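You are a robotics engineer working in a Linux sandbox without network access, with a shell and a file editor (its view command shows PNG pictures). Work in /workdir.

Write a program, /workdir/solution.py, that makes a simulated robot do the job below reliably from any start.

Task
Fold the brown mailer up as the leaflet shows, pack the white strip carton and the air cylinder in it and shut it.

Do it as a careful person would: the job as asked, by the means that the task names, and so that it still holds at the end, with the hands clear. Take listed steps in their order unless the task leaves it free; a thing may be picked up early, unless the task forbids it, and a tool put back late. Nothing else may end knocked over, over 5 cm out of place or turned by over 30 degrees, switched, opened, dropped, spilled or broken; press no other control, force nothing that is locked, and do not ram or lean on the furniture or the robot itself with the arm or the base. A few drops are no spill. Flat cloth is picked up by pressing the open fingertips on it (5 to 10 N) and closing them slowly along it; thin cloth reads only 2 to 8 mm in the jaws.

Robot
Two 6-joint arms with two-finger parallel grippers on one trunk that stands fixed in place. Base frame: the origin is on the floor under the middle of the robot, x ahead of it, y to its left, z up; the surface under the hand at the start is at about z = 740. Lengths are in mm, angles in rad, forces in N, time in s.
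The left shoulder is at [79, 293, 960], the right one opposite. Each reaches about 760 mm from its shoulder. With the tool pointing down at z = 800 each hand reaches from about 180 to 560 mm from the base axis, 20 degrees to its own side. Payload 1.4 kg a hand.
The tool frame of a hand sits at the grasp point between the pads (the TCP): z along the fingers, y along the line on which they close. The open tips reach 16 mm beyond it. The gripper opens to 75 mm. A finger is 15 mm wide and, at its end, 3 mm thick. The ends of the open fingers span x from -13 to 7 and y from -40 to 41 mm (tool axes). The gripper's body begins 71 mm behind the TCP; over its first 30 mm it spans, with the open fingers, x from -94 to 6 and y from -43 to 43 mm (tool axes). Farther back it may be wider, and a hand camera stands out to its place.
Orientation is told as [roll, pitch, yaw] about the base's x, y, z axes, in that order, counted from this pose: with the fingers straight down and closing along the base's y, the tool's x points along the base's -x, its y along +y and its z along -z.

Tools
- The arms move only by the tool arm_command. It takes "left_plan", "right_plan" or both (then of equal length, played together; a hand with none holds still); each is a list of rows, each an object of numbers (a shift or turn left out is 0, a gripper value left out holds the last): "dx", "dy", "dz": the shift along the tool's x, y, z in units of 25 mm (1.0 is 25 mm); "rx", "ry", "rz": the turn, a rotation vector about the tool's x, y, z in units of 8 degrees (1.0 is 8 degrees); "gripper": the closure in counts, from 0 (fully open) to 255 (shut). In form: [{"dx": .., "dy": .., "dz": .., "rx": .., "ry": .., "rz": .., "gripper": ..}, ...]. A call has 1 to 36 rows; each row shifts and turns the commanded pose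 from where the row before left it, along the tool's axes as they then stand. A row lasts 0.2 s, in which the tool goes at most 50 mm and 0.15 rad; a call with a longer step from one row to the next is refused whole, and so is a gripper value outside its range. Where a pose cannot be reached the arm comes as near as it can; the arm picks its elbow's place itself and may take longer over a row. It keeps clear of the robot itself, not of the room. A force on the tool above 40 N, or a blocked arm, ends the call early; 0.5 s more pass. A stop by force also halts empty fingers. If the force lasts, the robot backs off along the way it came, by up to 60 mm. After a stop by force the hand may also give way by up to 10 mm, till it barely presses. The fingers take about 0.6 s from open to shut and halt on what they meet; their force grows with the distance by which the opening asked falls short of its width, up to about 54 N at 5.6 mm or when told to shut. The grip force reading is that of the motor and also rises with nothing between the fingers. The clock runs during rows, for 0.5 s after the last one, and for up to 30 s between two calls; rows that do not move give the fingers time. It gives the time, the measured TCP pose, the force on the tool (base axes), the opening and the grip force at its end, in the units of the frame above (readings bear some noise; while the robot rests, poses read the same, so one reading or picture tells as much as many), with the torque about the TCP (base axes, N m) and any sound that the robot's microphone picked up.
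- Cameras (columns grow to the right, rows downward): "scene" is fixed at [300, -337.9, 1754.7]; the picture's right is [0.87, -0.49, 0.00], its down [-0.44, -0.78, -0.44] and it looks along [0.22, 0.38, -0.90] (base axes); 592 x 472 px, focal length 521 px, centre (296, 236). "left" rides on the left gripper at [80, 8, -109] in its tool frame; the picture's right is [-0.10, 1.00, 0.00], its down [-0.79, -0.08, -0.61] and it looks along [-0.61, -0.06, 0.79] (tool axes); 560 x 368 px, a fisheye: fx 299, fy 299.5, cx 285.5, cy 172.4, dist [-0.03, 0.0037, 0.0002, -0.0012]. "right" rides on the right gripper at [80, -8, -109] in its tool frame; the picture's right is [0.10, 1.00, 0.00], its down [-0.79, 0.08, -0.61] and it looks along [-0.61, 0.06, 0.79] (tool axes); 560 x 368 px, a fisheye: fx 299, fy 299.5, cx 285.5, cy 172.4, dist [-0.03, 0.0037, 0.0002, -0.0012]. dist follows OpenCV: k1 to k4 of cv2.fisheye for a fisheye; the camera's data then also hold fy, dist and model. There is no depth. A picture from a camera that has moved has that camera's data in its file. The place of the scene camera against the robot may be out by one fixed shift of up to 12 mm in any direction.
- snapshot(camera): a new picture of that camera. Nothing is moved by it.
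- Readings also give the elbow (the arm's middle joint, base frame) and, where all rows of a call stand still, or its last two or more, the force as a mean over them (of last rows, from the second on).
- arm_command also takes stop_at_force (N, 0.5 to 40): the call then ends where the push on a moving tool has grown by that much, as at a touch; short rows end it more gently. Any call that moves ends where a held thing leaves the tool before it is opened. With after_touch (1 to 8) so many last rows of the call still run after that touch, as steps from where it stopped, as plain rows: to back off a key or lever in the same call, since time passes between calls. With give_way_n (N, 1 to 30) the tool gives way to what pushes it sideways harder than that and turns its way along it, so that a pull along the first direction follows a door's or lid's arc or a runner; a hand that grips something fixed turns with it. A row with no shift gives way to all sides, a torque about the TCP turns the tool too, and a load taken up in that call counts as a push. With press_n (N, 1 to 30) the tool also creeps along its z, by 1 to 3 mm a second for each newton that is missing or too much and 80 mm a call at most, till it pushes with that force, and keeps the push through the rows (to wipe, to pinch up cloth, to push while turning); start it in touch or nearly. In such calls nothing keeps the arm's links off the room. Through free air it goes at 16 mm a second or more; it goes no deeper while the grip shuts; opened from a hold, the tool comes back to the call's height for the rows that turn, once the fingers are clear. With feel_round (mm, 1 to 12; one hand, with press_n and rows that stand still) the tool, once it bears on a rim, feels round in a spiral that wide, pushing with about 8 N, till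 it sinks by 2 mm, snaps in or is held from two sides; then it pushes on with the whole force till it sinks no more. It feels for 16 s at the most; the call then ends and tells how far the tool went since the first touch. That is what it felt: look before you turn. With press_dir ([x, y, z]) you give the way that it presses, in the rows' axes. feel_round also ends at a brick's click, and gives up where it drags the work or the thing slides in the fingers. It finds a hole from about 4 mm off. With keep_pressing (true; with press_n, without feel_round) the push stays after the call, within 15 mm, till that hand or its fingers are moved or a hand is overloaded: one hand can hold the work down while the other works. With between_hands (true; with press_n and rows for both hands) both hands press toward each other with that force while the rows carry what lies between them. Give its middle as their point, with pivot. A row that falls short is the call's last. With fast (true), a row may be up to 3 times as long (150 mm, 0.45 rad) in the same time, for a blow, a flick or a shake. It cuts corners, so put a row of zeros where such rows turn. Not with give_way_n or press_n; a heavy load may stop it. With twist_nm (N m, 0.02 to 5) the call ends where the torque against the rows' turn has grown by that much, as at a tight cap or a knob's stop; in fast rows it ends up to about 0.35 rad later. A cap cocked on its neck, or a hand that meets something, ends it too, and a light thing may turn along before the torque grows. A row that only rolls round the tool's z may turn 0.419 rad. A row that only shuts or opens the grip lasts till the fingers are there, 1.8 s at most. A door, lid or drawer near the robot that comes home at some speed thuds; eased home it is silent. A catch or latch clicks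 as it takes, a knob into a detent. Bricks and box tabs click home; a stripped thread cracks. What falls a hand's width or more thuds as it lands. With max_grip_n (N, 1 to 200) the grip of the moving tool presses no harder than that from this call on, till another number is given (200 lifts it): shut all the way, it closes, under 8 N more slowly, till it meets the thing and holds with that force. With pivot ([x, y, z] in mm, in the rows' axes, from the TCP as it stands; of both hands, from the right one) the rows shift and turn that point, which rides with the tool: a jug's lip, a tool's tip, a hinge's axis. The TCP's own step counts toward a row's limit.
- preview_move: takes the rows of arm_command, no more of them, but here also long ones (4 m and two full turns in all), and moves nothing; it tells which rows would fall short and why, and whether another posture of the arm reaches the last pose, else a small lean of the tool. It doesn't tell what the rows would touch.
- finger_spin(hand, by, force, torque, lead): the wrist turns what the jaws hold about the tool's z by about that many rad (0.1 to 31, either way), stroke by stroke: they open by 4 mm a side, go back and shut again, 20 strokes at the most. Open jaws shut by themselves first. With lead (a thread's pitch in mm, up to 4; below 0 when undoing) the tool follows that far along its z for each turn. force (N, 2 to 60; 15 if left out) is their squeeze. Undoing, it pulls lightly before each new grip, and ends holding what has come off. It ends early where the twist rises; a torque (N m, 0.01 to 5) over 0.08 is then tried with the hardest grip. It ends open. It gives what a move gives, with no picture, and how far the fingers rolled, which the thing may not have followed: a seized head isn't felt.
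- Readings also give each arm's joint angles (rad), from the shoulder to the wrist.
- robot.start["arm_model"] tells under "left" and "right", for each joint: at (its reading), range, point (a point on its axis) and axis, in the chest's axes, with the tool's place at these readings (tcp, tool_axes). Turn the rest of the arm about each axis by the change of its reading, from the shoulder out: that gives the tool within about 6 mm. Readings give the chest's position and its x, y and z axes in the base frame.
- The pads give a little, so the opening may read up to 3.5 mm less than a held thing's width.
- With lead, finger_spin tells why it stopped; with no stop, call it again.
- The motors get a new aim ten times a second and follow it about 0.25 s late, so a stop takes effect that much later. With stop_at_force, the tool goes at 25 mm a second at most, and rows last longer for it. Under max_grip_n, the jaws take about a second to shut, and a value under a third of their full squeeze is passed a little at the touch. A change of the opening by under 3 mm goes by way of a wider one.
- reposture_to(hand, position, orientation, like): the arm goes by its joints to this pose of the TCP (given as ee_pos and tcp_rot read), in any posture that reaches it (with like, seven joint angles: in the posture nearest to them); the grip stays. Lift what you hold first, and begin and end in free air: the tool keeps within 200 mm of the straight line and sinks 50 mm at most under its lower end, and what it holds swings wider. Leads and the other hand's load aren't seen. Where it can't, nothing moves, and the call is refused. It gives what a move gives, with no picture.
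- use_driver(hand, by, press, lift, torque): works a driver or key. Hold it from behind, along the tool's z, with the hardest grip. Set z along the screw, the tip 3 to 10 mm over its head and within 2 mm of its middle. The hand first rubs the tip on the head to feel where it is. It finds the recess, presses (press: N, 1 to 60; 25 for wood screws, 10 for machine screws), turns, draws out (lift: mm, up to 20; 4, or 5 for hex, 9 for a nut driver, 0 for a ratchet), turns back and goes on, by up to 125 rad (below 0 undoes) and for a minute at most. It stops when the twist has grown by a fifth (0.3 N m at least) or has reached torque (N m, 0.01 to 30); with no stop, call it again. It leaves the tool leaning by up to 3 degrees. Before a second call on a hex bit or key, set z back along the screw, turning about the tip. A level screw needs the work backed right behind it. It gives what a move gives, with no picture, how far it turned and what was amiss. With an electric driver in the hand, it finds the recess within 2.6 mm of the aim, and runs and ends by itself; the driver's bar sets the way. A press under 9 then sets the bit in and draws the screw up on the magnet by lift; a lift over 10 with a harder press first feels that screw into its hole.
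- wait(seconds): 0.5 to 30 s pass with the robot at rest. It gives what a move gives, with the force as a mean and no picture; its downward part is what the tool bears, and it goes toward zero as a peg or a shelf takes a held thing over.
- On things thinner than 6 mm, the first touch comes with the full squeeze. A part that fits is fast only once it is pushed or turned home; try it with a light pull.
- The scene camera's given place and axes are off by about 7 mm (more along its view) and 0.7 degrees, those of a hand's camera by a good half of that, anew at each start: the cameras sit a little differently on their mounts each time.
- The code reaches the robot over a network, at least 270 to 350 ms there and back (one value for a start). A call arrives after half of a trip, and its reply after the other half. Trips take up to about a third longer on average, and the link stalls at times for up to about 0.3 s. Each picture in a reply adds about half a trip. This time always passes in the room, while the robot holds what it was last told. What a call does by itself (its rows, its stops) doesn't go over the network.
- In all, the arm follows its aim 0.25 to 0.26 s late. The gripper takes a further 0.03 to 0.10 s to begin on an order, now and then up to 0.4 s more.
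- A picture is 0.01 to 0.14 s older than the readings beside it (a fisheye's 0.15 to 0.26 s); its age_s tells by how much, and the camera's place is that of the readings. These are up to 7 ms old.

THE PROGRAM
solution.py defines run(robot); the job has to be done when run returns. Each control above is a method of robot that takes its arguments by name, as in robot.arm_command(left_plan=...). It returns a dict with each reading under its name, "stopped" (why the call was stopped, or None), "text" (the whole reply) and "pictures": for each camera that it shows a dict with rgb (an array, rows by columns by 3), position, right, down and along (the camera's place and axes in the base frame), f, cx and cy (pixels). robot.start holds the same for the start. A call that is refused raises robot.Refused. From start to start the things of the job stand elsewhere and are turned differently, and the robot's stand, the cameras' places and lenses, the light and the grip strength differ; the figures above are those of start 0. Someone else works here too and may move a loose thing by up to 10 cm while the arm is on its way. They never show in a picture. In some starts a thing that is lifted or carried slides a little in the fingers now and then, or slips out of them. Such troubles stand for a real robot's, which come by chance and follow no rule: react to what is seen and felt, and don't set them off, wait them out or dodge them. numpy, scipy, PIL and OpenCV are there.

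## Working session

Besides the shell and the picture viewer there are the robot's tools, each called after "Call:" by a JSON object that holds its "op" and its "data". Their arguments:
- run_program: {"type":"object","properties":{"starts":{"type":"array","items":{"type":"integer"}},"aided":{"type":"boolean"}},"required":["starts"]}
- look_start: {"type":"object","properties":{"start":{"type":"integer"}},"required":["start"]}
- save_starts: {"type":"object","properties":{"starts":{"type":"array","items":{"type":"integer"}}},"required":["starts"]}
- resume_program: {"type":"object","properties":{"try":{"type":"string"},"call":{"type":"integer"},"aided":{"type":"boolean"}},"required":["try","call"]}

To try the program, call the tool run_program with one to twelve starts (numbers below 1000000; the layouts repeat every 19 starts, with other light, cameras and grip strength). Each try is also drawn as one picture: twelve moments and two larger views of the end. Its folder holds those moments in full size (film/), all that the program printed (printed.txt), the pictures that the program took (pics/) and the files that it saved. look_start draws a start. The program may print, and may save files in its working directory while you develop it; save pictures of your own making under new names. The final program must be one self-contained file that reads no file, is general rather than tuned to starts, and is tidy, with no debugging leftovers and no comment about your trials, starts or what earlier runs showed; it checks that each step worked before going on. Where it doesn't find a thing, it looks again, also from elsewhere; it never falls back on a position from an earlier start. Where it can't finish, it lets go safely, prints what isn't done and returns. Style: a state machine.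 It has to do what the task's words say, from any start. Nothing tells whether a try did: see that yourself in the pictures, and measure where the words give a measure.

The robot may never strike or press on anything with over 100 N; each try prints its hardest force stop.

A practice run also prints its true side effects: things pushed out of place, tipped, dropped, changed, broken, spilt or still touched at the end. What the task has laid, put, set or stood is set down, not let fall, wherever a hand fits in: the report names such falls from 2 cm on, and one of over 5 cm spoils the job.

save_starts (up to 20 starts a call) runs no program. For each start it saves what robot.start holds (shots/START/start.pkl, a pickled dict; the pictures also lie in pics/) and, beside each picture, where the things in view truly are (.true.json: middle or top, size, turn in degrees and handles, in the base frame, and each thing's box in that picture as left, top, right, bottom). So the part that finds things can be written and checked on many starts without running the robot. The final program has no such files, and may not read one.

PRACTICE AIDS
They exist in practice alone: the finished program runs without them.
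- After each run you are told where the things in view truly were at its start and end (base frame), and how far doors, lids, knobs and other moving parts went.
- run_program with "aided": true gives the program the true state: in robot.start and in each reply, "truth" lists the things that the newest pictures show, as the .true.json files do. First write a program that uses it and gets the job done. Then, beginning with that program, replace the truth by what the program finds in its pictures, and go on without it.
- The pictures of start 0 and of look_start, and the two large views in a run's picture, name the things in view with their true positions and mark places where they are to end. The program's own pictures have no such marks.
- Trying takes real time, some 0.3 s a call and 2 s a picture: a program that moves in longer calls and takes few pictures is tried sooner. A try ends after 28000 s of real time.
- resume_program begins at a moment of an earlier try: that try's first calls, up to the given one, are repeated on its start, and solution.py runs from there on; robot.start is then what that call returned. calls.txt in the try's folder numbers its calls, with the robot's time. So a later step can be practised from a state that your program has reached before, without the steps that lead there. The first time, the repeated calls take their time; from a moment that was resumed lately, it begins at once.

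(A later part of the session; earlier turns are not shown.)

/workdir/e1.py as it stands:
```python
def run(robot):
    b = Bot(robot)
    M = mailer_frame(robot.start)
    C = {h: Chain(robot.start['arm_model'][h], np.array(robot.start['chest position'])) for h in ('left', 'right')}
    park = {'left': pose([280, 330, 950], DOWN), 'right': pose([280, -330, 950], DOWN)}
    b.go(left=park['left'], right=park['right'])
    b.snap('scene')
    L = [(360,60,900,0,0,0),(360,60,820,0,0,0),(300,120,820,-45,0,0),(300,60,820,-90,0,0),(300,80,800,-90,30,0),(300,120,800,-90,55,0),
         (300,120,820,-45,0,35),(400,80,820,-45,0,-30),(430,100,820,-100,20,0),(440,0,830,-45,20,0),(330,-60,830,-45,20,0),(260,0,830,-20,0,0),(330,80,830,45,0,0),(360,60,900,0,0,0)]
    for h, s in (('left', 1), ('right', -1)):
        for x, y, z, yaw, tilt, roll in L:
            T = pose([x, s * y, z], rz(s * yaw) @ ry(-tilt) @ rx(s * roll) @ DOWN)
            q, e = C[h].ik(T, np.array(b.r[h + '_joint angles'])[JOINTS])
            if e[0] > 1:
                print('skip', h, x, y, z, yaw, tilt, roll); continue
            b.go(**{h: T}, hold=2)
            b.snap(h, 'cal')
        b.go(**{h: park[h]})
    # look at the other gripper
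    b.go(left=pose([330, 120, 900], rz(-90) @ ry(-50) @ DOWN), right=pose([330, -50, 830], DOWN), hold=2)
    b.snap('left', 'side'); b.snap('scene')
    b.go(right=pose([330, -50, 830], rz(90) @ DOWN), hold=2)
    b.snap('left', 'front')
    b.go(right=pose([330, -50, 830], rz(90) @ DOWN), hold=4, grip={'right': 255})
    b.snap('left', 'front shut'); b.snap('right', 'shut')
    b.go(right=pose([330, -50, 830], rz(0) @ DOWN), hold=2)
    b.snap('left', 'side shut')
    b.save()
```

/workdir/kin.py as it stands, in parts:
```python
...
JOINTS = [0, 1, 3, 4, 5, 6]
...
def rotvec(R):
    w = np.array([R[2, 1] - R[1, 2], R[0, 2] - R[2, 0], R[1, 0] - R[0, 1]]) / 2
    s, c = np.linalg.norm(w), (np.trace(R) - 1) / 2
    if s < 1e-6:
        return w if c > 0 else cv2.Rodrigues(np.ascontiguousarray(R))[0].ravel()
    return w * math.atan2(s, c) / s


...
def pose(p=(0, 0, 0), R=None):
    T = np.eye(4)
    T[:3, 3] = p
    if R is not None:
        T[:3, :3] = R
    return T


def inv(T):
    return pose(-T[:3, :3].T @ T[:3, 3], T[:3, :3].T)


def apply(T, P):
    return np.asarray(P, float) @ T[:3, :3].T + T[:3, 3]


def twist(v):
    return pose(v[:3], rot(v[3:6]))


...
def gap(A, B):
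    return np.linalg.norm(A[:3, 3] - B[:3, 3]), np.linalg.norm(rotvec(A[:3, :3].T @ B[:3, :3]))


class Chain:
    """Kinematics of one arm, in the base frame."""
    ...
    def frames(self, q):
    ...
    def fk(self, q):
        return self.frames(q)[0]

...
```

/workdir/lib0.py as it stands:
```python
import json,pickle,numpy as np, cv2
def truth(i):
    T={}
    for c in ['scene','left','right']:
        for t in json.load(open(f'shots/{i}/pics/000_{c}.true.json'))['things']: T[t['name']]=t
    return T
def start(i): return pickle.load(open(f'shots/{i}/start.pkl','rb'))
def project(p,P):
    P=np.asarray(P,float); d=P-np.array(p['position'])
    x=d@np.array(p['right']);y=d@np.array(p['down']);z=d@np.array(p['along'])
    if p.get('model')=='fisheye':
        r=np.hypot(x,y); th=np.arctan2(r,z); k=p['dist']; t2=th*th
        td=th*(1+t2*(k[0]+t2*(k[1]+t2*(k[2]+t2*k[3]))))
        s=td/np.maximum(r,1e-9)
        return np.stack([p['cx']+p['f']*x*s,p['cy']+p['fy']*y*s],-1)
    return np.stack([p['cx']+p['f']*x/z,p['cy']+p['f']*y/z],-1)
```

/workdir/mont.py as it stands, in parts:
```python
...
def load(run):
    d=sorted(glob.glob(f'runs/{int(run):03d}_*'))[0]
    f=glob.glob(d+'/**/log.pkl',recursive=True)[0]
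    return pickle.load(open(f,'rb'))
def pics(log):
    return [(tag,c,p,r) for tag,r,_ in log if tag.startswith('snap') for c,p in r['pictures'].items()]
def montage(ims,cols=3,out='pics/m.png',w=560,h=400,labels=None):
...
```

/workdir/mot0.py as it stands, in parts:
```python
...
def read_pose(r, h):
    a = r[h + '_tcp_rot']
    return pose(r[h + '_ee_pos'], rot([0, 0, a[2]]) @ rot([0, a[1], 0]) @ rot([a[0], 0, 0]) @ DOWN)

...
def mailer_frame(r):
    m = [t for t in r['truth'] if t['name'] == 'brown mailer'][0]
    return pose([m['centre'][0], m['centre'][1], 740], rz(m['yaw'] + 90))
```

View /workdir/pics/m.png

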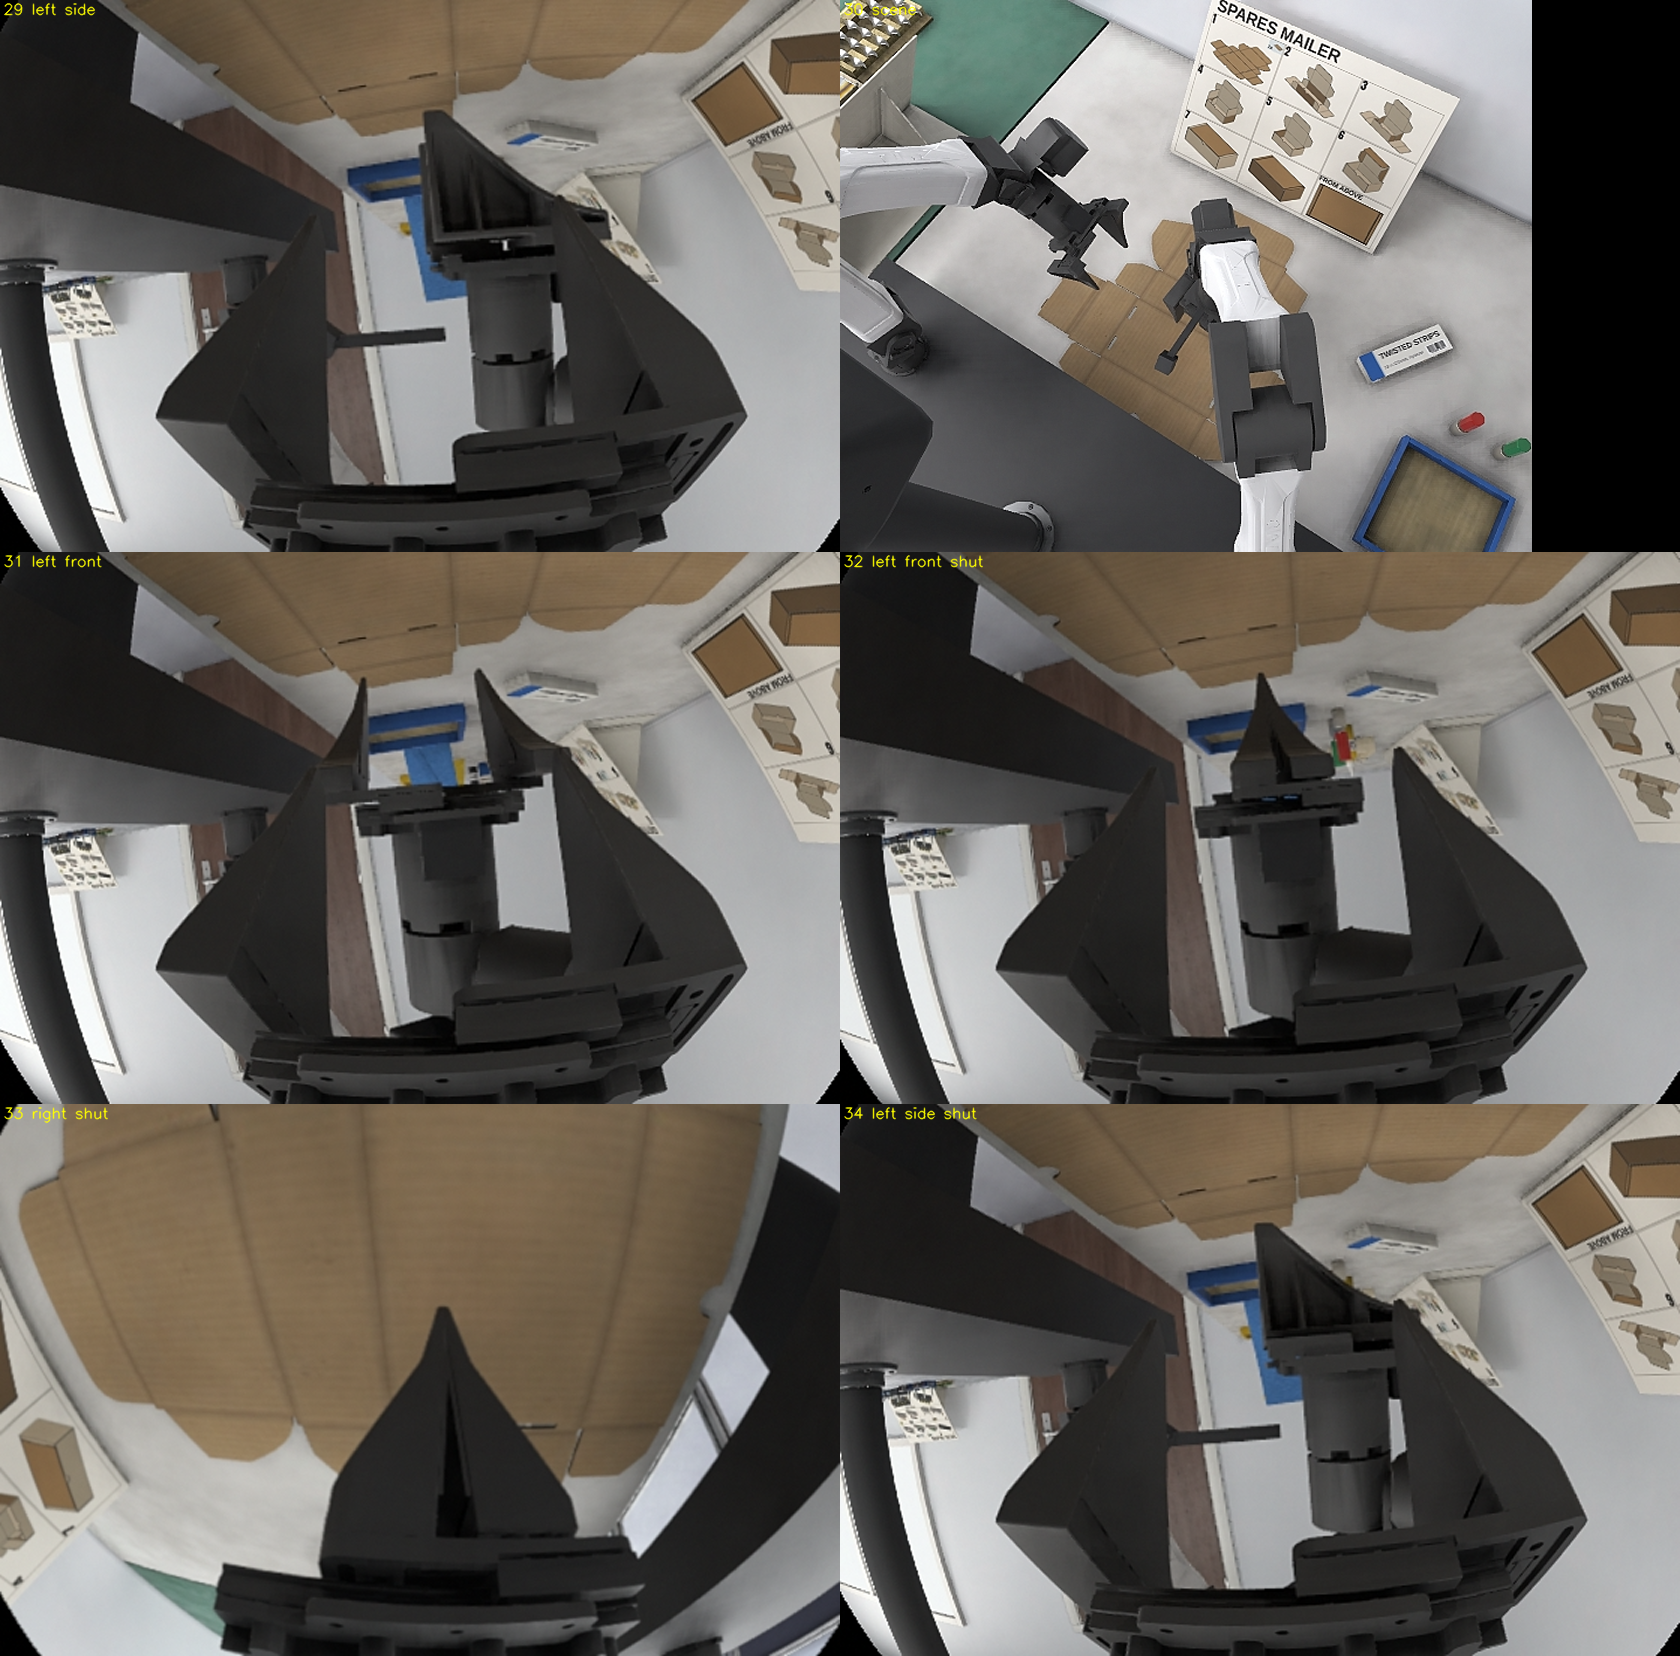

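```bash
cd /workdir; cat > prof.py <<'E'
from kin import *
from lib0 import *
from mont import *
exec(open('mot0.py').read())
P=pics(load(3))
out=[]
for i,plane in ((29,'xz'),(34,'xz0'),(31,'yz'),(32,'yz')):
    tag,c,p,r=P[i]; T=read_pose(r,'right'); S=3
    a=np.arange(-120,100,1/S) if plane!='yz' else np.arange(-110,110,1/S); z=np.arange(-140,40,1/S)
    A,Z=np.meshgrid(a,z)
    Q={'xz':np.stack([A,A*0+38,Z],-1),'xz0':np.stack([A,A*0,Z],-1),'yz':np.stack([A*0,A,Z],-1)}[plane]
    uv=project(p,apply(T,Q)).astype(np.float32)
    im=cv2.remap(p['rgb'],uv[...,0],uv[...,1],cv2.INTER_CUBIC); im=(255*(im/255.)**0.6).astype(np.uint8)
    for v in range(-120,120,20):
        x=int((v-a[0])*S); cv2.line(im,(x,0),(x,999),(0,255,0) if v else (255,0,0),1); cv2.putText(im,str(v),(x,12),0,.4,(255,0,0))
    for v in range(-140,40,20):
        y=int((v-z[0])*S); cv2.line(im,(0,y),(999,y),(0,255,0) if v else (255,0,0),1); cv2.putText(im,str(v),(0,y),0,.4,(255,0,0))
    out.append(im)
montage(out,2,w=660,h=540)
E
python3 prof.py
```

```text
(no output)
```

View /workdir/pics/m.png

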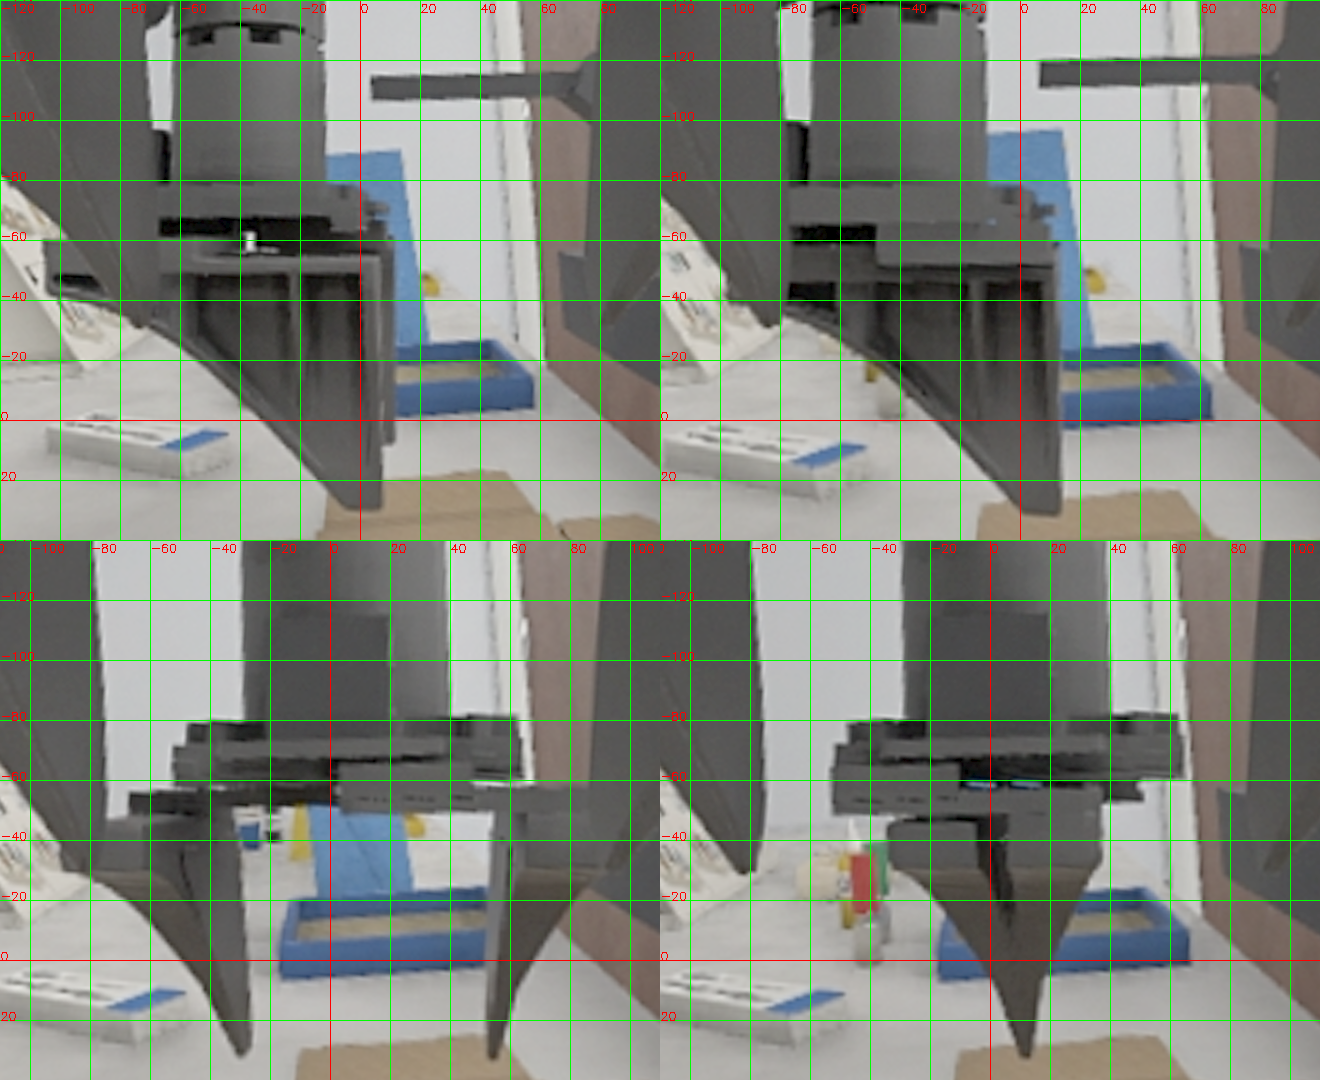

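```bash
cd /workdir; cat > vis0.py <<'E'
from kin import *
def lens(p, P):
    """Pixels of points given in the camera's own axes."""
    x, y, z = P[..., 0], P[..., 1], P[..., 2]
    if p.get('model') == 'fisheye':
        r = np.hypot(x, y); th = np.arctan2(r, z); k = p['dist']; t2 = th * th
        s = th * (1 + t2 * (k[0] + t2 * (k[1] + t2 * (k[2] + t2 * k[3])))) / np.maximum(r, 1e-9)
        return np.stack([p['cx'] + p['f'] * x * s, p['cy'] + p['fy'] * y * s], -1)
    return np.stack([p['cx'] + p['f'] * x / z, p['cy'] + p['f'] * y / z], -1)
def cam_pose(p):
    u, _, vt = np.linalg.svd(np.array([p['right'], p['down'], p['along']]).T)
    return pose(p['position'], u @ vt)
def sample(im, uv):
    uv = uv.astype(np.float32)
    return cv2.remap(im, uv[..., 0], uv[..., 1], cv2.INTER_LINEAR, borderMode=cv2.BORDER_CONSTANT, borderValue=0)
HALF=[(-121.5,10),(-121.5,100),(-119,100),(-119,132),(-106,155),(-65,155),(-63,152),(-63,100),(-59,100),(-59,166.4),(-54,166.4),(-54,235),(54,235),(54,166.4),(59,166.4),(59,100),(63,100),(63,152),(65,155),(106,155),(119,132),(119,100),(122,100),(122,92),(126,92),(129,106),(140,122),(156,135),(174,145),(211,145),(229,92),(237,92),(237,88),(275,88),(288,83),(293,70),(293,0)]
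def outline(step=6):
    P=[];N=[]
    for a,b in zip(HALF,HALF[1:]):
        a=np.array(a,float);b=np.array(b,float);L=np.linalg.norm(b-a)
        if L<12 or (a[0]==b[0] and abs(a[0]) in(59,63)): continue
        n=int(L/step); d=(b-a)/L
        for k in range(n):
            q=a+d*L*(k+.5)/n
            if q[1]>230 and 17<abs(q[0])<45: continue
            for s in(1,-1): P.append([q[0],s*q[1],0]); N.append([-d[1],s*d[0],0])
    return np.array(P),np.array(N)
OP,ON=outline()
def edges(p,X,rad):
    """X: blank in camera"""
    im=p['rgb'].astype(np.float32)
    eye=inv(X)[:3,3]
    P=OP.copy(); P[:,2]=np.where(((eye-P)*ON).sum(1)>0,0.0,2.5)
    uv=lens(p,apply(X,P)); t=lens(p,apply(X,P+np.cross(ON,[0,0,1])))-uv
    n=np.stack([t[:,1],-t[:,0]],1); n/=np.linalg.norm(n,axis=1)[:,None]
    n*=np.sign(((lens(p,apply(X,P+ON))-uv)*n).sum(1))[:,None]
    s=np.arange(-rad-4,rad+4.01,.5)
    prof=sample(im,uv[:,None]+n[:,None]*s[None,:,None])
    br=np.log((prof[...,0]+8)/(prof[...,2]+8)); lum=prof.mean(-1)
    k=6
    ker=np.r_[np.ones(k),0,-np.ones(k)]/k
    g=ndimage.correlate1d(br,ker,axis=1); g[:,:8]=0; g[:,-8:]=0
    j=np.clip(g.argmax(1),8,len(s)-9); i=np.arange(len(P))
    ok=(g[i,j]>0.2)&(lum[i,j+8]>0.95*lum[i,j-8])&(lum[i,j-8]>40)
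    # sub-pixel on blue channel
    B=prof[...,2]; w=np.arange(-6,7); seg=B[i[:,None],j[:,None]+w]
    d=np.clip(np.diff(seg,axis=1),0,None)**2; off=(d*(w[:-1]+.5)).sum(1)/(d.sum(1)+1e-6)
    e=uv+n*(s[j]+off*.5)[:,None]
    return P[ok],e[ok],n[ok]
def fit(p,X,rads=(30,20,10,5,3)):
    for rad in rads:
        P,e,n=edges(p,X,rad)
        f=lambda v:np.r_[((lens(p,apply(twist(v)@X,P))-e)*n).sum(1),v[:3]/50,v[3:]/.3]
        o=least_squares(f,np.zeros(6),loss='cauchy',f_scale=max(.6,rad/5),x_scale=[1,1,1,.005,.005,.005])
        X=twist(o.x)@X
    return X,o.fun[:-6],(P,e,n)
E
cat > t2.py <<'E'
from vis0 import *
from mont import *
exec(open('mot0.py').read())
log=load(3); P=pics(log); M=mailer_frame(log[0][1])
out=[];rect=[];res=[]
for tag,c,p,r in P[:29]:
    X0=inv(cam_pose(p))@M
    X,f,(Q,e,n)=fit(p,X0)
    T=M@inv(X); E=inv(cam_pose(p))@T
    if c!='scene':
        Tr=read_pose(r,c); Tt=T@inv(cam_pose(p))@Tr
        print(c,len(f),np.median(abs(f)).round(2),Tr[:3,3].round(),(Tt[:3,3]-Tr[:3,3]).round(1),np.degrees(rotvec(Tt[:3,:3]@Tr[:3,:3].T)).round(1))
        res.append((c,p,r,X,(Q,e,n)))
    im=p['rgb'].copy()
    for u in lens(p,apply(X,OP)): cv2.circle(im,tuple(int(round(a)) for a in u),1,(255,0,0),-1)
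    for u in e: cv2.circle(im,tuple(int(round(a)) for a in u),1,(0,255,0),-1)
    out.append(im)
    S=2.5; A,B=np.meshgrid(np.arange(-140,310,1/S),np.arange(-250,250,1/S))
    W=apply(X,np.stack([A,B,A*0+2.5],-1))
    a=sample(p['rgb'],lens(p,W)).astype(np.float32); w=(a.mean(-1)>90)*1e8/np.linalg.norm(W,axis=-1)**4
    rect.append((a/np.percentile(a[...,0][a[...,0]>a[...,2]*1.4],60)*160*w[...,None],w))
montage(out[1:13],3)
a=sum(r[0] for r in rect);w=sum(r[1] for r in rect); a=a+a[::-1]; w=w+w[::-1]
im=np.clip(a/(w[...,None]+1e-9),0,255).astype(np.uint8)[625:].copy()
im=cv2.resize(im,None,fx=1.6,fy=1.6,interpolation=cv2.INTER_CUBIC)
for x,y in HALF: cv2.circle(im,(int(round((x+140)*4)),int(round(y*4))),2,(255,0,0),-1)
cv2.imwrite('pics/r0.png',im[...,::-1])
pickle.dump(res,open('cal3.pkl','wb'))
E
python3 t2.py
```

```text
left 141 0.3 [360.  60. 900.] [  1.1 -10.   -4.1] [-1.6 -4.1  0.7]
left 111 0.3 [361.  59. 824.] [  1.  -10.1  -3.9] [-1.6 -4.2  0.7]
left 121 0.27 [300. 119. 819.] [ -1.1 -12.8  -5.2] [-2.2 -4.1  0.6]
left 107 0.23 [301.  59. 822.] [ -7.4 -15.4  -4.7] [-3.  -3.6  0.6]
left 130 0.22 [299.  78. 800.] [ -5.6 -13.4   3.9] [-2.  -3.8  0.5]
left 176 0.16 [301. 119. 801.] [-5.2 -8.6  6. ] [-0.7 -4.1  0.3]
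left 128 0.33 [300. 121. 821.] [ -2.7 -13.   -6.5] [-3.6 -3.7  0.3]
left 125 0.27 [400.  79. 823.] [ -3.  -12.7  -8.8] [-1.  -4.4  0.1]
left 152 0.24 [430.  98. 820.] [-4.4 -9.9 -0.7] [-1.4 -4.   0.5]
left 112 0.34 [441.  -0. 833.] [ -2.5 -12.7   2.4] [-2.3 -3.9  0.9]
left 117 0.31 [326. -61. 825.] [ -4.1 -15.6   3. ] [-3.1 -3.   0.4]
left 124 0.33 [261.  -1. 828.] [ -2.1 -14.8  -4.9] [-3.1 -3.4  0.1]
left 125 0.3 [329.  79. 828.] [ 2.8 -7.5 -2.5] [-1.3 -4.1  0.3]
left 142 0.3 [359.  59. 901.] [  1.5 -10.5  -3.7] [-1.6 -4.   0.8]
right 134 0.23 [358. -62. 903.] [ 1.9  7.9 -7.2] [ 2.6 -3.6 -5.1]
right 106 0.26 [360. -60. 821.] [ 1.6  5.7 -7.4] [ 2.7 -3.7 -4.9]
right 119 0.3 [ 300. -121.  819.] [ 1.3  9.3 -8.3] [ 3.3 -3.5 -5. ]
right 112 0.18 [301. -61. 821.] [-5.1 13.1 -9.9] [ 3.7 -2.6 -4.8]
right 134 0.15 [301. -80. 800.] [-3.5 11.6  2.3] [ 2.9 -1.1 -3.6]
right 177 0.18 [ 302. -120.  803.] [-3.2  5.7  7.7] [ 1.7 -0.7 -2.1]
right 111 0.22 [ 300. -122.  821.] [ -1.1   8.3 -11.1] [ 6.  -4.3 -4. ]
right 129 0.32 [399. -80. 823.] [  1.5   7.6 -12.8] [ 1.2 -2.6 -4. ]
right 129 0.24 [430. -98. 819.] [-2.4  8.7 -2.3] [ 2.2 -2.2 -4.5]
right 105 0.37 [441.  -0. 832.] [ 0.5  8.  -1.6] [ 4.4 -2.2 -4. ]
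right 116 0.27 [329.  60. 830.] [-3.1 11.5 -2.9] [ 4.8 -1.3 -4. ]
right 124 0.31 [258.  -1. 829.] [-1.3 10.2 -9.8] [ 3.8 -2.6 -4.5]
right 129 0.37 [329. -80. 830.] [ 2.5  3.4 -5.2] [ 2.2 -4.  -4.7]
right 135 0.26 [360. -60. 900.] [ 2.4  6.7 -7.3] [ 2.7 -3.8 -5.1]
```

View /workdir/pics/m.png

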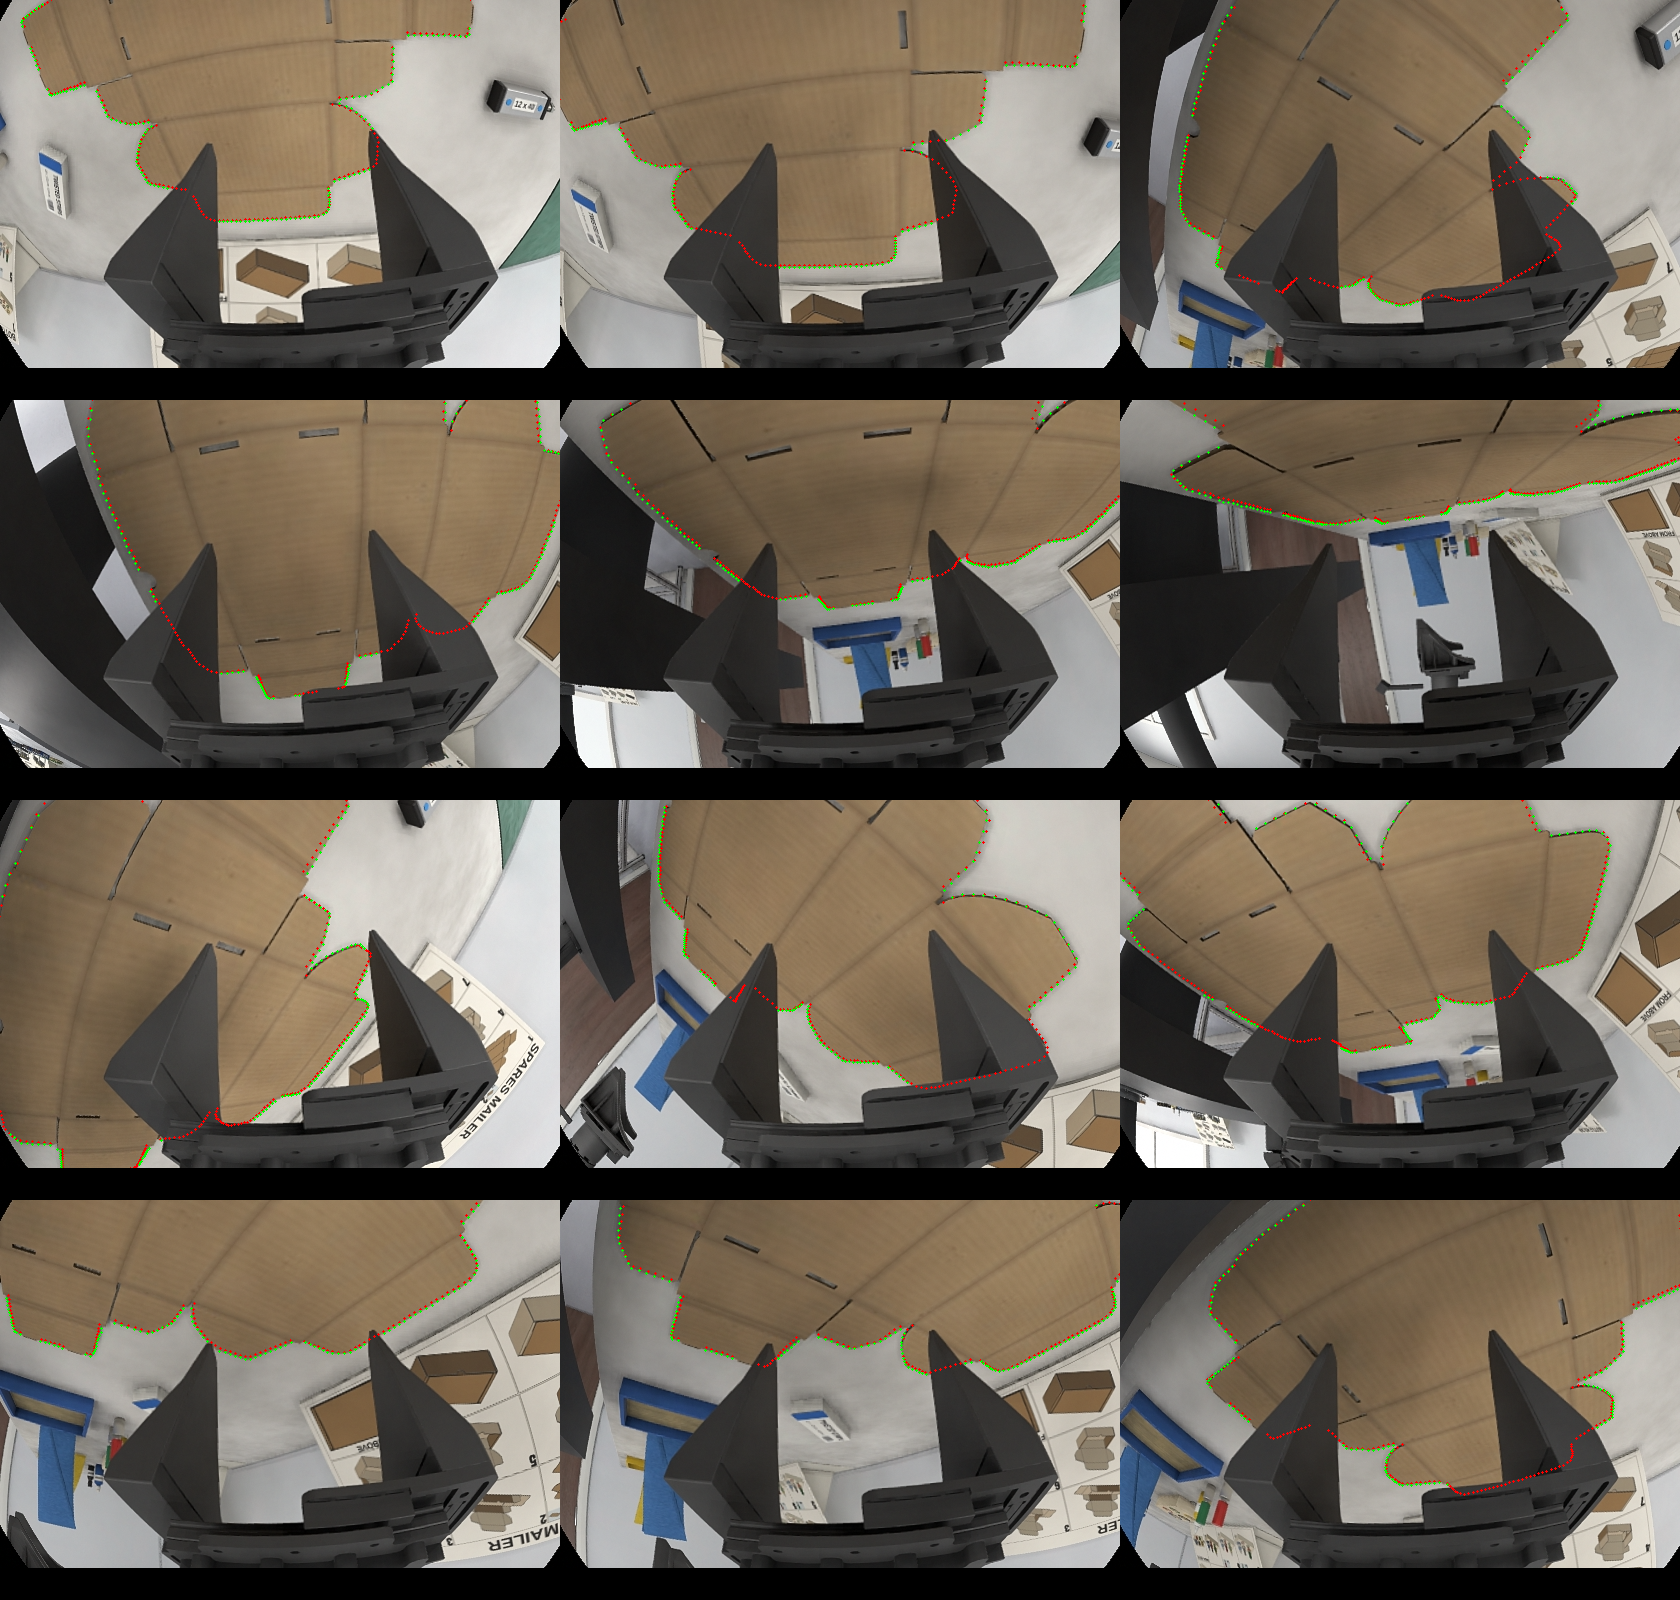

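View /workdir/pics/r0.png

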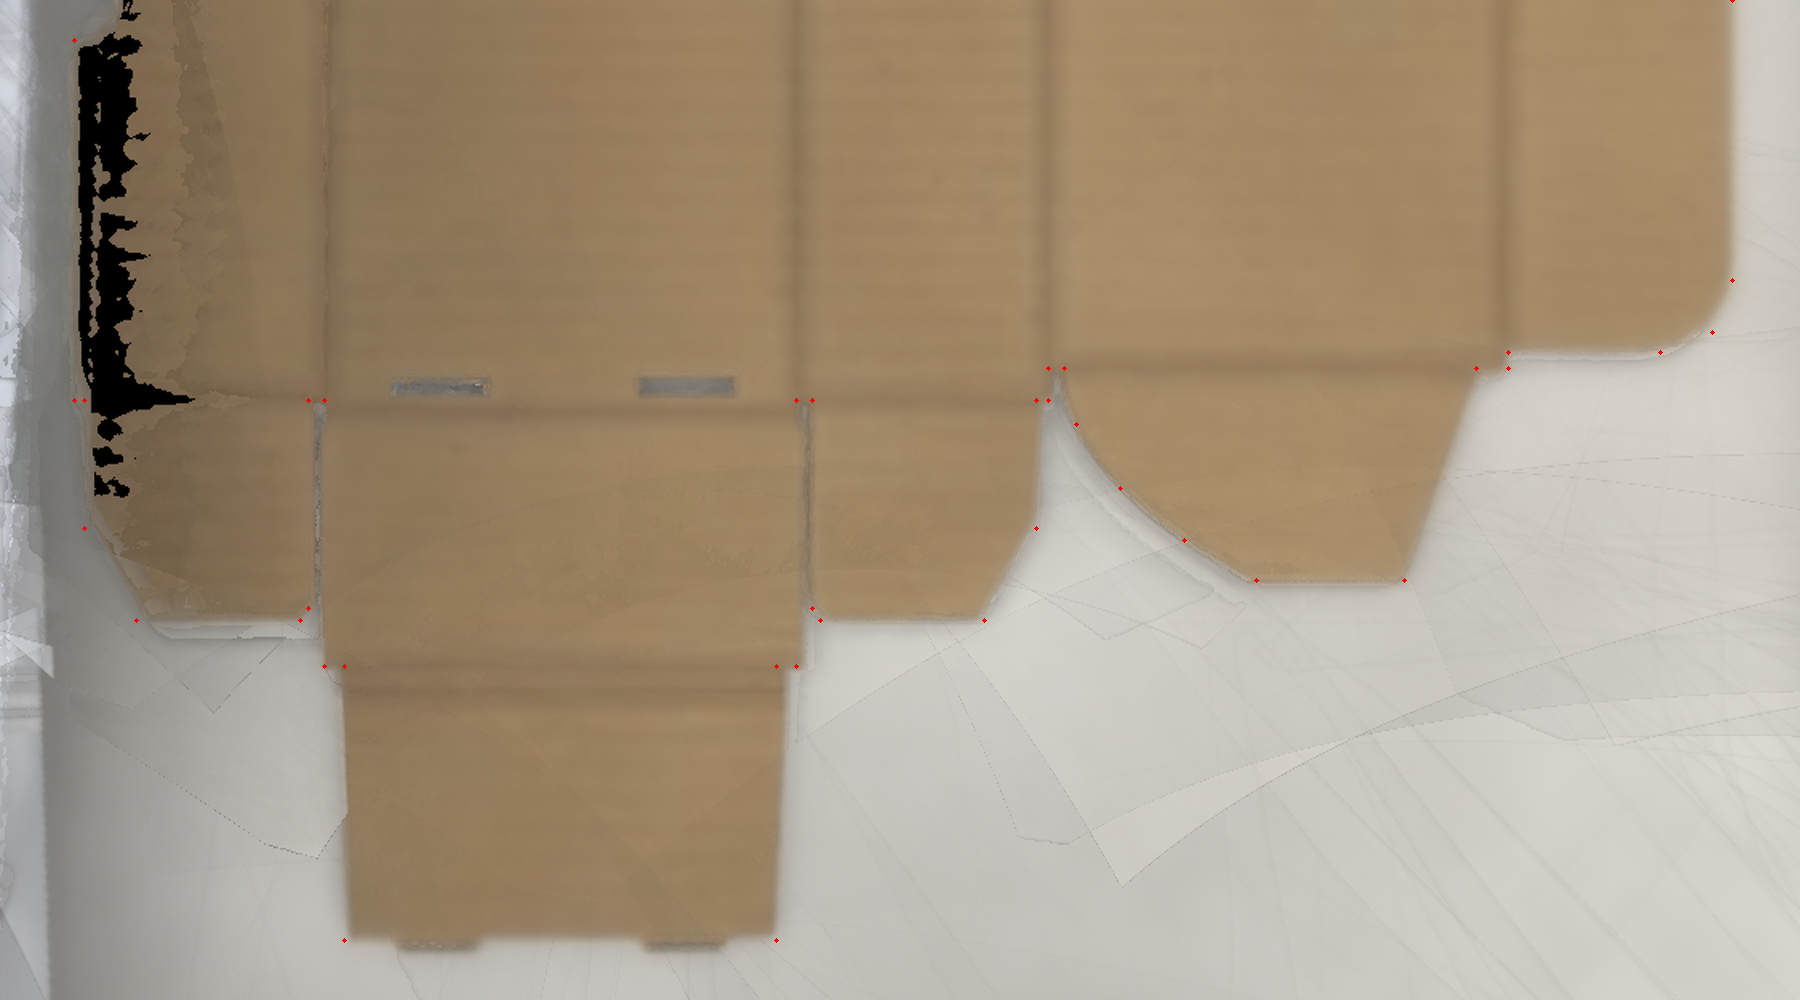

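```bash
cd /workdir; cat > t3.py <<'E'
from vis0 import *
from mont import *
exec(open('mot0.py').read())
np.set_printoptions(linewidth=200,suppress=True)
log=load(3); s=log[0][1]; M=mailer_frame(s)
res=pickle.load(open('cal3.pkl','rb'))
def grav(C,q):
    F,pts,ax=C.frames(q)
    # point masses: upper arm, forearm, wrist, gripper
    ms=[(1,1.47,(pts[1]+pts[2])/2),(2,0.98,(pts[2]+pts[3])/2),(3,0.47,(pts[3]+pts[4])/2),(4,0.4,(pts[4]+pts[5])/2),(5,0.7,apply(F,[-35,0,-85]))]
    return np.array([sum(np.cross(c-pts[j],[0,0,-9.81*m])@ax[j] for k,m,c in ms if k>=j)/1000 for j in range(6)])
for h in('left','right'):
    C=Chain(s['arm_model'][h],np.array(s['chest position']))
    D=[]
    for c,p,r,X,(Q,e,n) in res:
        if c!=h: continue
        q=np.array(r[h+'_joint angles'])[JOINTS]; Tr=read_pose(r,h)
        f=lambda v:((lens(p,apply(twist(v)@X,Q))-e)*n).sum(1)
        J=np.array([(f(np.eye(6)[k]*1e-4)-f(np.zeros(6)))/1e-4 for k in range(6)]).T
        cov=np.linalg.inv(J.T@J)*1.0+np.diag([.3,.3,.3,.001,.001,.001])**2
        L=np.linalg.cholesky(np.linalg.inv(cov)).T
        D.append((q,Tr,inv(Tr)@cam_pose(p),X,L,grav(C,q)))
        print(q,grav(C,q).round(2),np.array(gap(C.fk(q),Tr)).round(3))
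    print(D[0][2].round(3))
    def model(v,d):
        q,Tr,K,X,L,g=d
        qq=q+v[:6]+v[12:18]*g+v[18:24]*np.tanh(g/0.05)
        return C.fk(qq)@inv(C.fk(q))@Tr@K@twist(v[6:12])
    for name,sg in(('off',(1e-6,1e-6)),('flex',(.03,1e-6)),('lash',(1e-6,.03)),('both',(.03,.03))):
        sig=np.r_[[.05]*6,[3]*3,[.006]*3,[sg[0]]*6,[sg[1]]*6,[1,1,.2,.0001,.0001,.01]]
        def err(v,d):
            E=inv(model(v,d))@M@twist(v[24:])@inv(d[3]); return np.r_[E[:3,3],rotvec(E[:3,:3])]
        o=least_squares(lambda u:np.r_[np.concatenate([d[4]@err(u*sig,d) for d in D]),u],np.zeros(30))
        v=o.x*sig
        print(h,name,'cost',round(o.cost,1),'off',np.degrees(v[:6]).round(2),'cam',v[6:9].round(1),np.degrees(v[9:12]).round(2),'flex',np.degrees(v[12:18]).round(2),'lash',np.degrees(v[18:24]).round(2),v[24:].round(3))
        E=[]
        for d in D:
            A=model(v,d)@inv(d[2]);B=M@twist(v[24:])@inv(d[3])@inv(d[2]); E.append(np.r_[B[:3,3]-A[:3,3],np.degrees(rotvec(B[:3,:3]@A[:3,:3].T))])
        print('  rms',np.sqrt(np.mean(np.square(E),0)).round(2),'max',np.abs(E).max(0).round(2))
E
python3 t3.py
```

```text
[0.609 0.6   1.358 1.182 1.567 0.607] [ 0.    9.97  5.16  0.12  0.04 -0.  ] [0.521 0.001]
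[0.609 0.691 1.527 0.92  1.567 0.609] [ 0.   10.23  4.81  0.12  0.04 -0.  ] [0.543 0.002]
[ 0.661  0.447  1.948  0.752  1.569 -0.117] [ 0.    8.03  4.35  0.1  -0.01 -0.  ] [0.739 0.002]
[ 0.866  0.529  1.805  0.805  1.567 -0.7  ] [ 0.    8.84  4.54  0.13 -0.04 -0.  ] [0.727 0.001]
[ 0.639  0.29   2.299  0.23   1.161 -0.862] [ 0.    6.68  4.25  0.62  0.2  -0.  ] [0.59  0.003]
[ 0.284  0.264  2.555 -0.061  0.668 -1.096] [0.   5.6  3.38 0.66 0.43 0.  ] [0.342 0.002]
[0.937 0.524 1.958 0.756 2.169 0.176] [ 0.    8.21  3.96 -0.04 -0.34  0.04] [0.281 0.003]
[ 0.424  1.     1.063  1.281  1.091 -0.412] [ 0.   11.9   4.74 -0.2   0.26 -0.03] [0.4 0. ]
[ 0.464  0.658  1.578  0.81   1.236 -1.258] [ 0.   10.15  4.95  0.3   0.15 -0.  ] [0.31  0.002]
[ 0.661  0.763  1.358  0.667  1.522 -0.117] [ 0.   11.39  5.51  0.65  0.02 -0.  ] [0.311 0.001]
[0.937 0.646 1.59  0.564 1.614 0.14 ] [ 0.   10.4   5.28  0.64 -0.02 -0.  ] [0.149 0.002]
[0.922 0.609 1.644 0.89  1.576 0.56 ] [0.   9.59 4.72 0.11 0.03 0.  ] [0.772 0.001]
[0.567 0.466 1.874 0.805 1.574 1.342] [0.   8.37 4.55 0.15 0.06 0.  ] [0.54  0.002]
[0.611 0.6   1.354 1.185 1.573 0.618] [0.   9.97 5.17 0.12 0.03 0.  ] [0.575 0.001]
[[  -0.098   -0.788   -0.608   79.416]
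 [   0.995   -0.077   -0.06     7.812]
 [   0.001   -0.611    0.791 -109.724]
 [   0.       0.       0.       1.   ]]
left off cost 209.6 off [ 1.9  -0.67  0.74 -4.42  0.81  0.61] cam [-1.5 -0.   5.7] [-0.12  0.07  0.09] flex [-0.  0.  0.  0. -0.  0.] lash [ 0.  0.  0.  0. -0.  0.] [ 6.192 -7.458 -0.157 -0.     0.    -0.03 ]
  rms [0.74 0.94 0.9  0.15 0.1  0.24] max [1.63 1.9  1.85 0.29 0.2  0.41]
left flex cost 142.0 off [ 1.78 -1.9   0.88 -4.38  0.79  0.62] cam [-1.9 -1.1  6.5] [-0.2   0.06  0.11] flex [-0.    0.08  0.06  0.41  0.31  2.18] lash [ 0. -0. -0.  0.  0.  0.] [ 5.076 -5.954  0.04   0.     0.    -0.028]
  rms [0.49 0.68 0.76 0.13 0.12 0.24] max [0.92 1.25 1.55 0.26 0.33 0.4 ]
left lash cost 194.4 off [ 1.89 -0.43  0.41 -4.38  0.82  0.53] cam [-1.6 -0.3  5.9] [-0.15  0.04  0.08] flex [-0.  0.  0.  0. -0. -0.] lash [-0.   -0.16  0.15  0.12 -0.02  0.25] [ 6.333 -7.598 -0.232 -0.     0.    -0.032]
  rms [0.75 0.88 0.86 0.12 0.1  0.23] max [1.58 1.75 1.63 0.17 0.21 0.41]
left both cost 136.5 off [ 1.77 -1.48  0.76 -4.37  0.78  0.6 ] cam [-2.  -1.3  6.4] [-0.19  0.05  0.11] flex [ 0.    0.09  0.02  0.34 -0.08  0.02] lash [ 0.   -0.53  0.27  0.08  0.1   0.2 ] [ 5.043 -5.89   0.049  0.     0.    -0.029]
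  rms [0.55 0.68 0.7  0.12 0.12 0.23] max [0.99 1.15 1.29 0.28 0.32 0.4 ]
[0.604 0.59  1.368 1.183 1.56  0.6  ] [ 0.    9.89  5.16  0.12  0.04 -0.  ] [0.522 0.001]
[0.606 0.691 1.536 0.911 1.56  0.604] [ 0.   10.21  4.79  0.12  0.04 -0.  ] [0.212 0.002]
[ 0.656  0.443  1.953  0.749  1.569 -0.12 ] [ 0.    8.    4.35  0.1  -0.01 -0.  ] [0.442 0.001]
[ 0.866  0.529  1.808  0.803  1.571 -0.698] [ 0.    8.83  4.53  0.12 -0.04  0.  ] [0.593 0.001]
[ 0.63   0.29   2.299  0.232  1.159 -0.871] [ 0.    6.68  4.25  0.61  0.2  -0.  ] [0.358 0.001]
[ 0.279  0.253  2.555 -0.051  0.672 -1.107] [0.   5.55 3.42 0.66 0.42 0.  ] [0.73  0.004]
[0.935 0.527 1.955 0.757 2.169 0.173] [ 0.    8.23  3.95 -0.04 -0.34  0.03] [0.193 0.001]
[ 0.422  0.981  1.094  1.26   1.091 -0.41 ] [ 0.   11.81  4.73 -0.19  0.26 -0.03] [0.388 0.003]
[ 0.463  0.654  1.59   0.798  1.232 -1.26 ] [ 0.   10.11  4.93  0.31  0.15 -0.  ] [0.519 0.001]
[ 0.661  0.764  1.358  0.668  1.524 -0.119] [ 0.   11.39  5.5   0.65  0.02 -0.  ] [0.544 0.001]
[0.932 0.646 1.573 0.581 1.614 0.131] [ 0.   10.44  5.31  0.64 -0.02 -0.  ] [0.154 0.001]
[0.923 0.593 1.665 0.883 1.58  0.565] [0.   9.47 4.71 0.12 0.03 0.  ] [0.452 0.001]
[0.564 0.461 1.874 0.812 1.574 1.344] [0.   8.34 4.56 0.15 0.06 0.  ] [0.433 0.002]
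[0.609 0.604 1.354 1.182 1.574 0.616] [0.   9.99 5.16 0.12 0.03 0.  ] [0.348 0.001]
[[   0.097   -0.787   -0.61    80.284]
 [   0.995    0.076    0.059   -7.393]
 [  -0.      -0.612    0.791 -109.871]
 [   0.       0.       0.       1.   ]]
right off cost 359.4 off [ 1.2  -0.37  1.23 -5.36 -0.24  4.27] cam [-3.6  0.2  5.9] [-0.14 -0.03  0.22] flex [-0.  0.  0.  0. -0.  0.] lash [-0.  0. -0.  0. -0.  0.] [ 8.764  8.926 -0.14   0.     0.     0.025]
  rms [1.23 1.08 1.44 0.27 0.12 0.29] max [1.96 2.05 2.26 0.54 0.24 0.5 ]
right flex cost 248.4 off [ 1.08 -1.39  0.9  -5.52 -0.22  4.3 ] cam [-3.2 -0.4  6.4] [-0.21  0.    0.22] flex [-0.    0.05  0.22  0.38  0.21  1.56] lash [ 0. -0. -0.  0.  0.  0.] [7.101 7.134 0.007 0.    0.    0.022]
  rms [0.81 0.87 1.35 0.26 0.14 0.29] max [1.44 1.95 1.99 0.52 0.35 0.49]
right lash cost 335.2 off [ 1.19 -0.18  0.71 -5.31 -0.21  4.14] cam [-3.5 -0.1  6.1] [-0.17  0.01  0.25] flex [ 0.  0.  0.  0. -0.  0.] lash [ 0.   -0.06  0.26  0.17 -0.05  0.25] [ 9.101  9.225 -0.227  0.     0.     0.027]
  rms [1.13 1.06 1.38 0.23 0.12 0.29] max [2.11 2.22 2.33 0.52 0.22 0.5 ]
right both cost 244.5 off [ 1.08 -1.07  0.74 -5.54 -0.23  4.28] cam [-3.2 -0.5  6.2] [-0.18  0.01  0.23] flex [ 0.    0.05  0.2   0.34 -0.27 -0.  ] lash [ 0.   -0.39  0.27  0.05  0.13  0.14] [7.013 7.022 0.014 0.    0.    0.023]
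  rms [0.81 0.87 1.32 0.25 0.14 0.28] max [1.36 1.94 2.02 0.49 0.34 0.49]
```

```bash
cd /workdir; cat > t4.py <<'E'
from vis0 import *
from mont import *
from lib0 import start
exec(open('mot0.py').read())
out=[];lab=[]
for i in [0,2,4,12,13,14]:
    s=start(i)
    for h in('left',):
        p=s['pictures'][h]; X=inv(cam_pose(p))@read_pose(s,h); w=s[h+'_width']
        im=p['rgb'][110:200,180:400]; k=4
        im=cv2.resize((255*(im/255.)**.6).astype(np.uint8),None,fx=k,fy=k,interpolation=cv2.INTER_CUBIC)
        for sg in(1,-1):
            for x,y,z in[(7,0,16),(7,3,16),(-8,0,16),(-8,3,16),(7,0,0)]:
                u=lens(p,apply(X,[x,sg*(w/2+y),z])); u=((u-[180,110]+.5)*k-.5)
                cv2.circle(im,(int(u[0]),int(u[1])),2,(255,0,0),-1)
        out.append(im); lab.append(f"{i} {h} {w} f{p['f']} {p['cx']} {p['cy']}")
        print(i,h,inv(X)[:3,3].round(1),p['f'],p['fy'],p['cx'],p['cy'],p['dist'],w)
montage(out,2,w=880,h=360,labels=lab)
E
python3 t4.py
```

```text
0 left [  80.6    7.5 -110. ] 299.0 299.5 285.5 172.4 [-0.03    0.0037  0.0002 -0.0012] 74.7
2 left [  79.9    8.1 -109.8] 299.0 299.5 285.5 172.4 [-0.03    0.0037  0.0002 -0.0012] 74.8
4 left [  80.1    8.1 -109.9] 299.0 299.5 285.5 172.4 [-0.03    0.0037  0.0002 -0.0012] 75.2
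12 left [  79.9    7.9 -109.8] 299.0 299.5 285.5 172.4 [-0.03    0.0037  0.0002 -0.0012] 75.1
13 left [  79.7    7.6 -109.7] 299.0 299.5 285.5 172.4 [-0.03    0.0037  0.0002 -0.0012] 74.8
14 left [  79.9    8.2 -109.6] 299.0 299.5 285.5 172.4 [-0.03    0.0037  0.0002 -0.0012] 75.1
```

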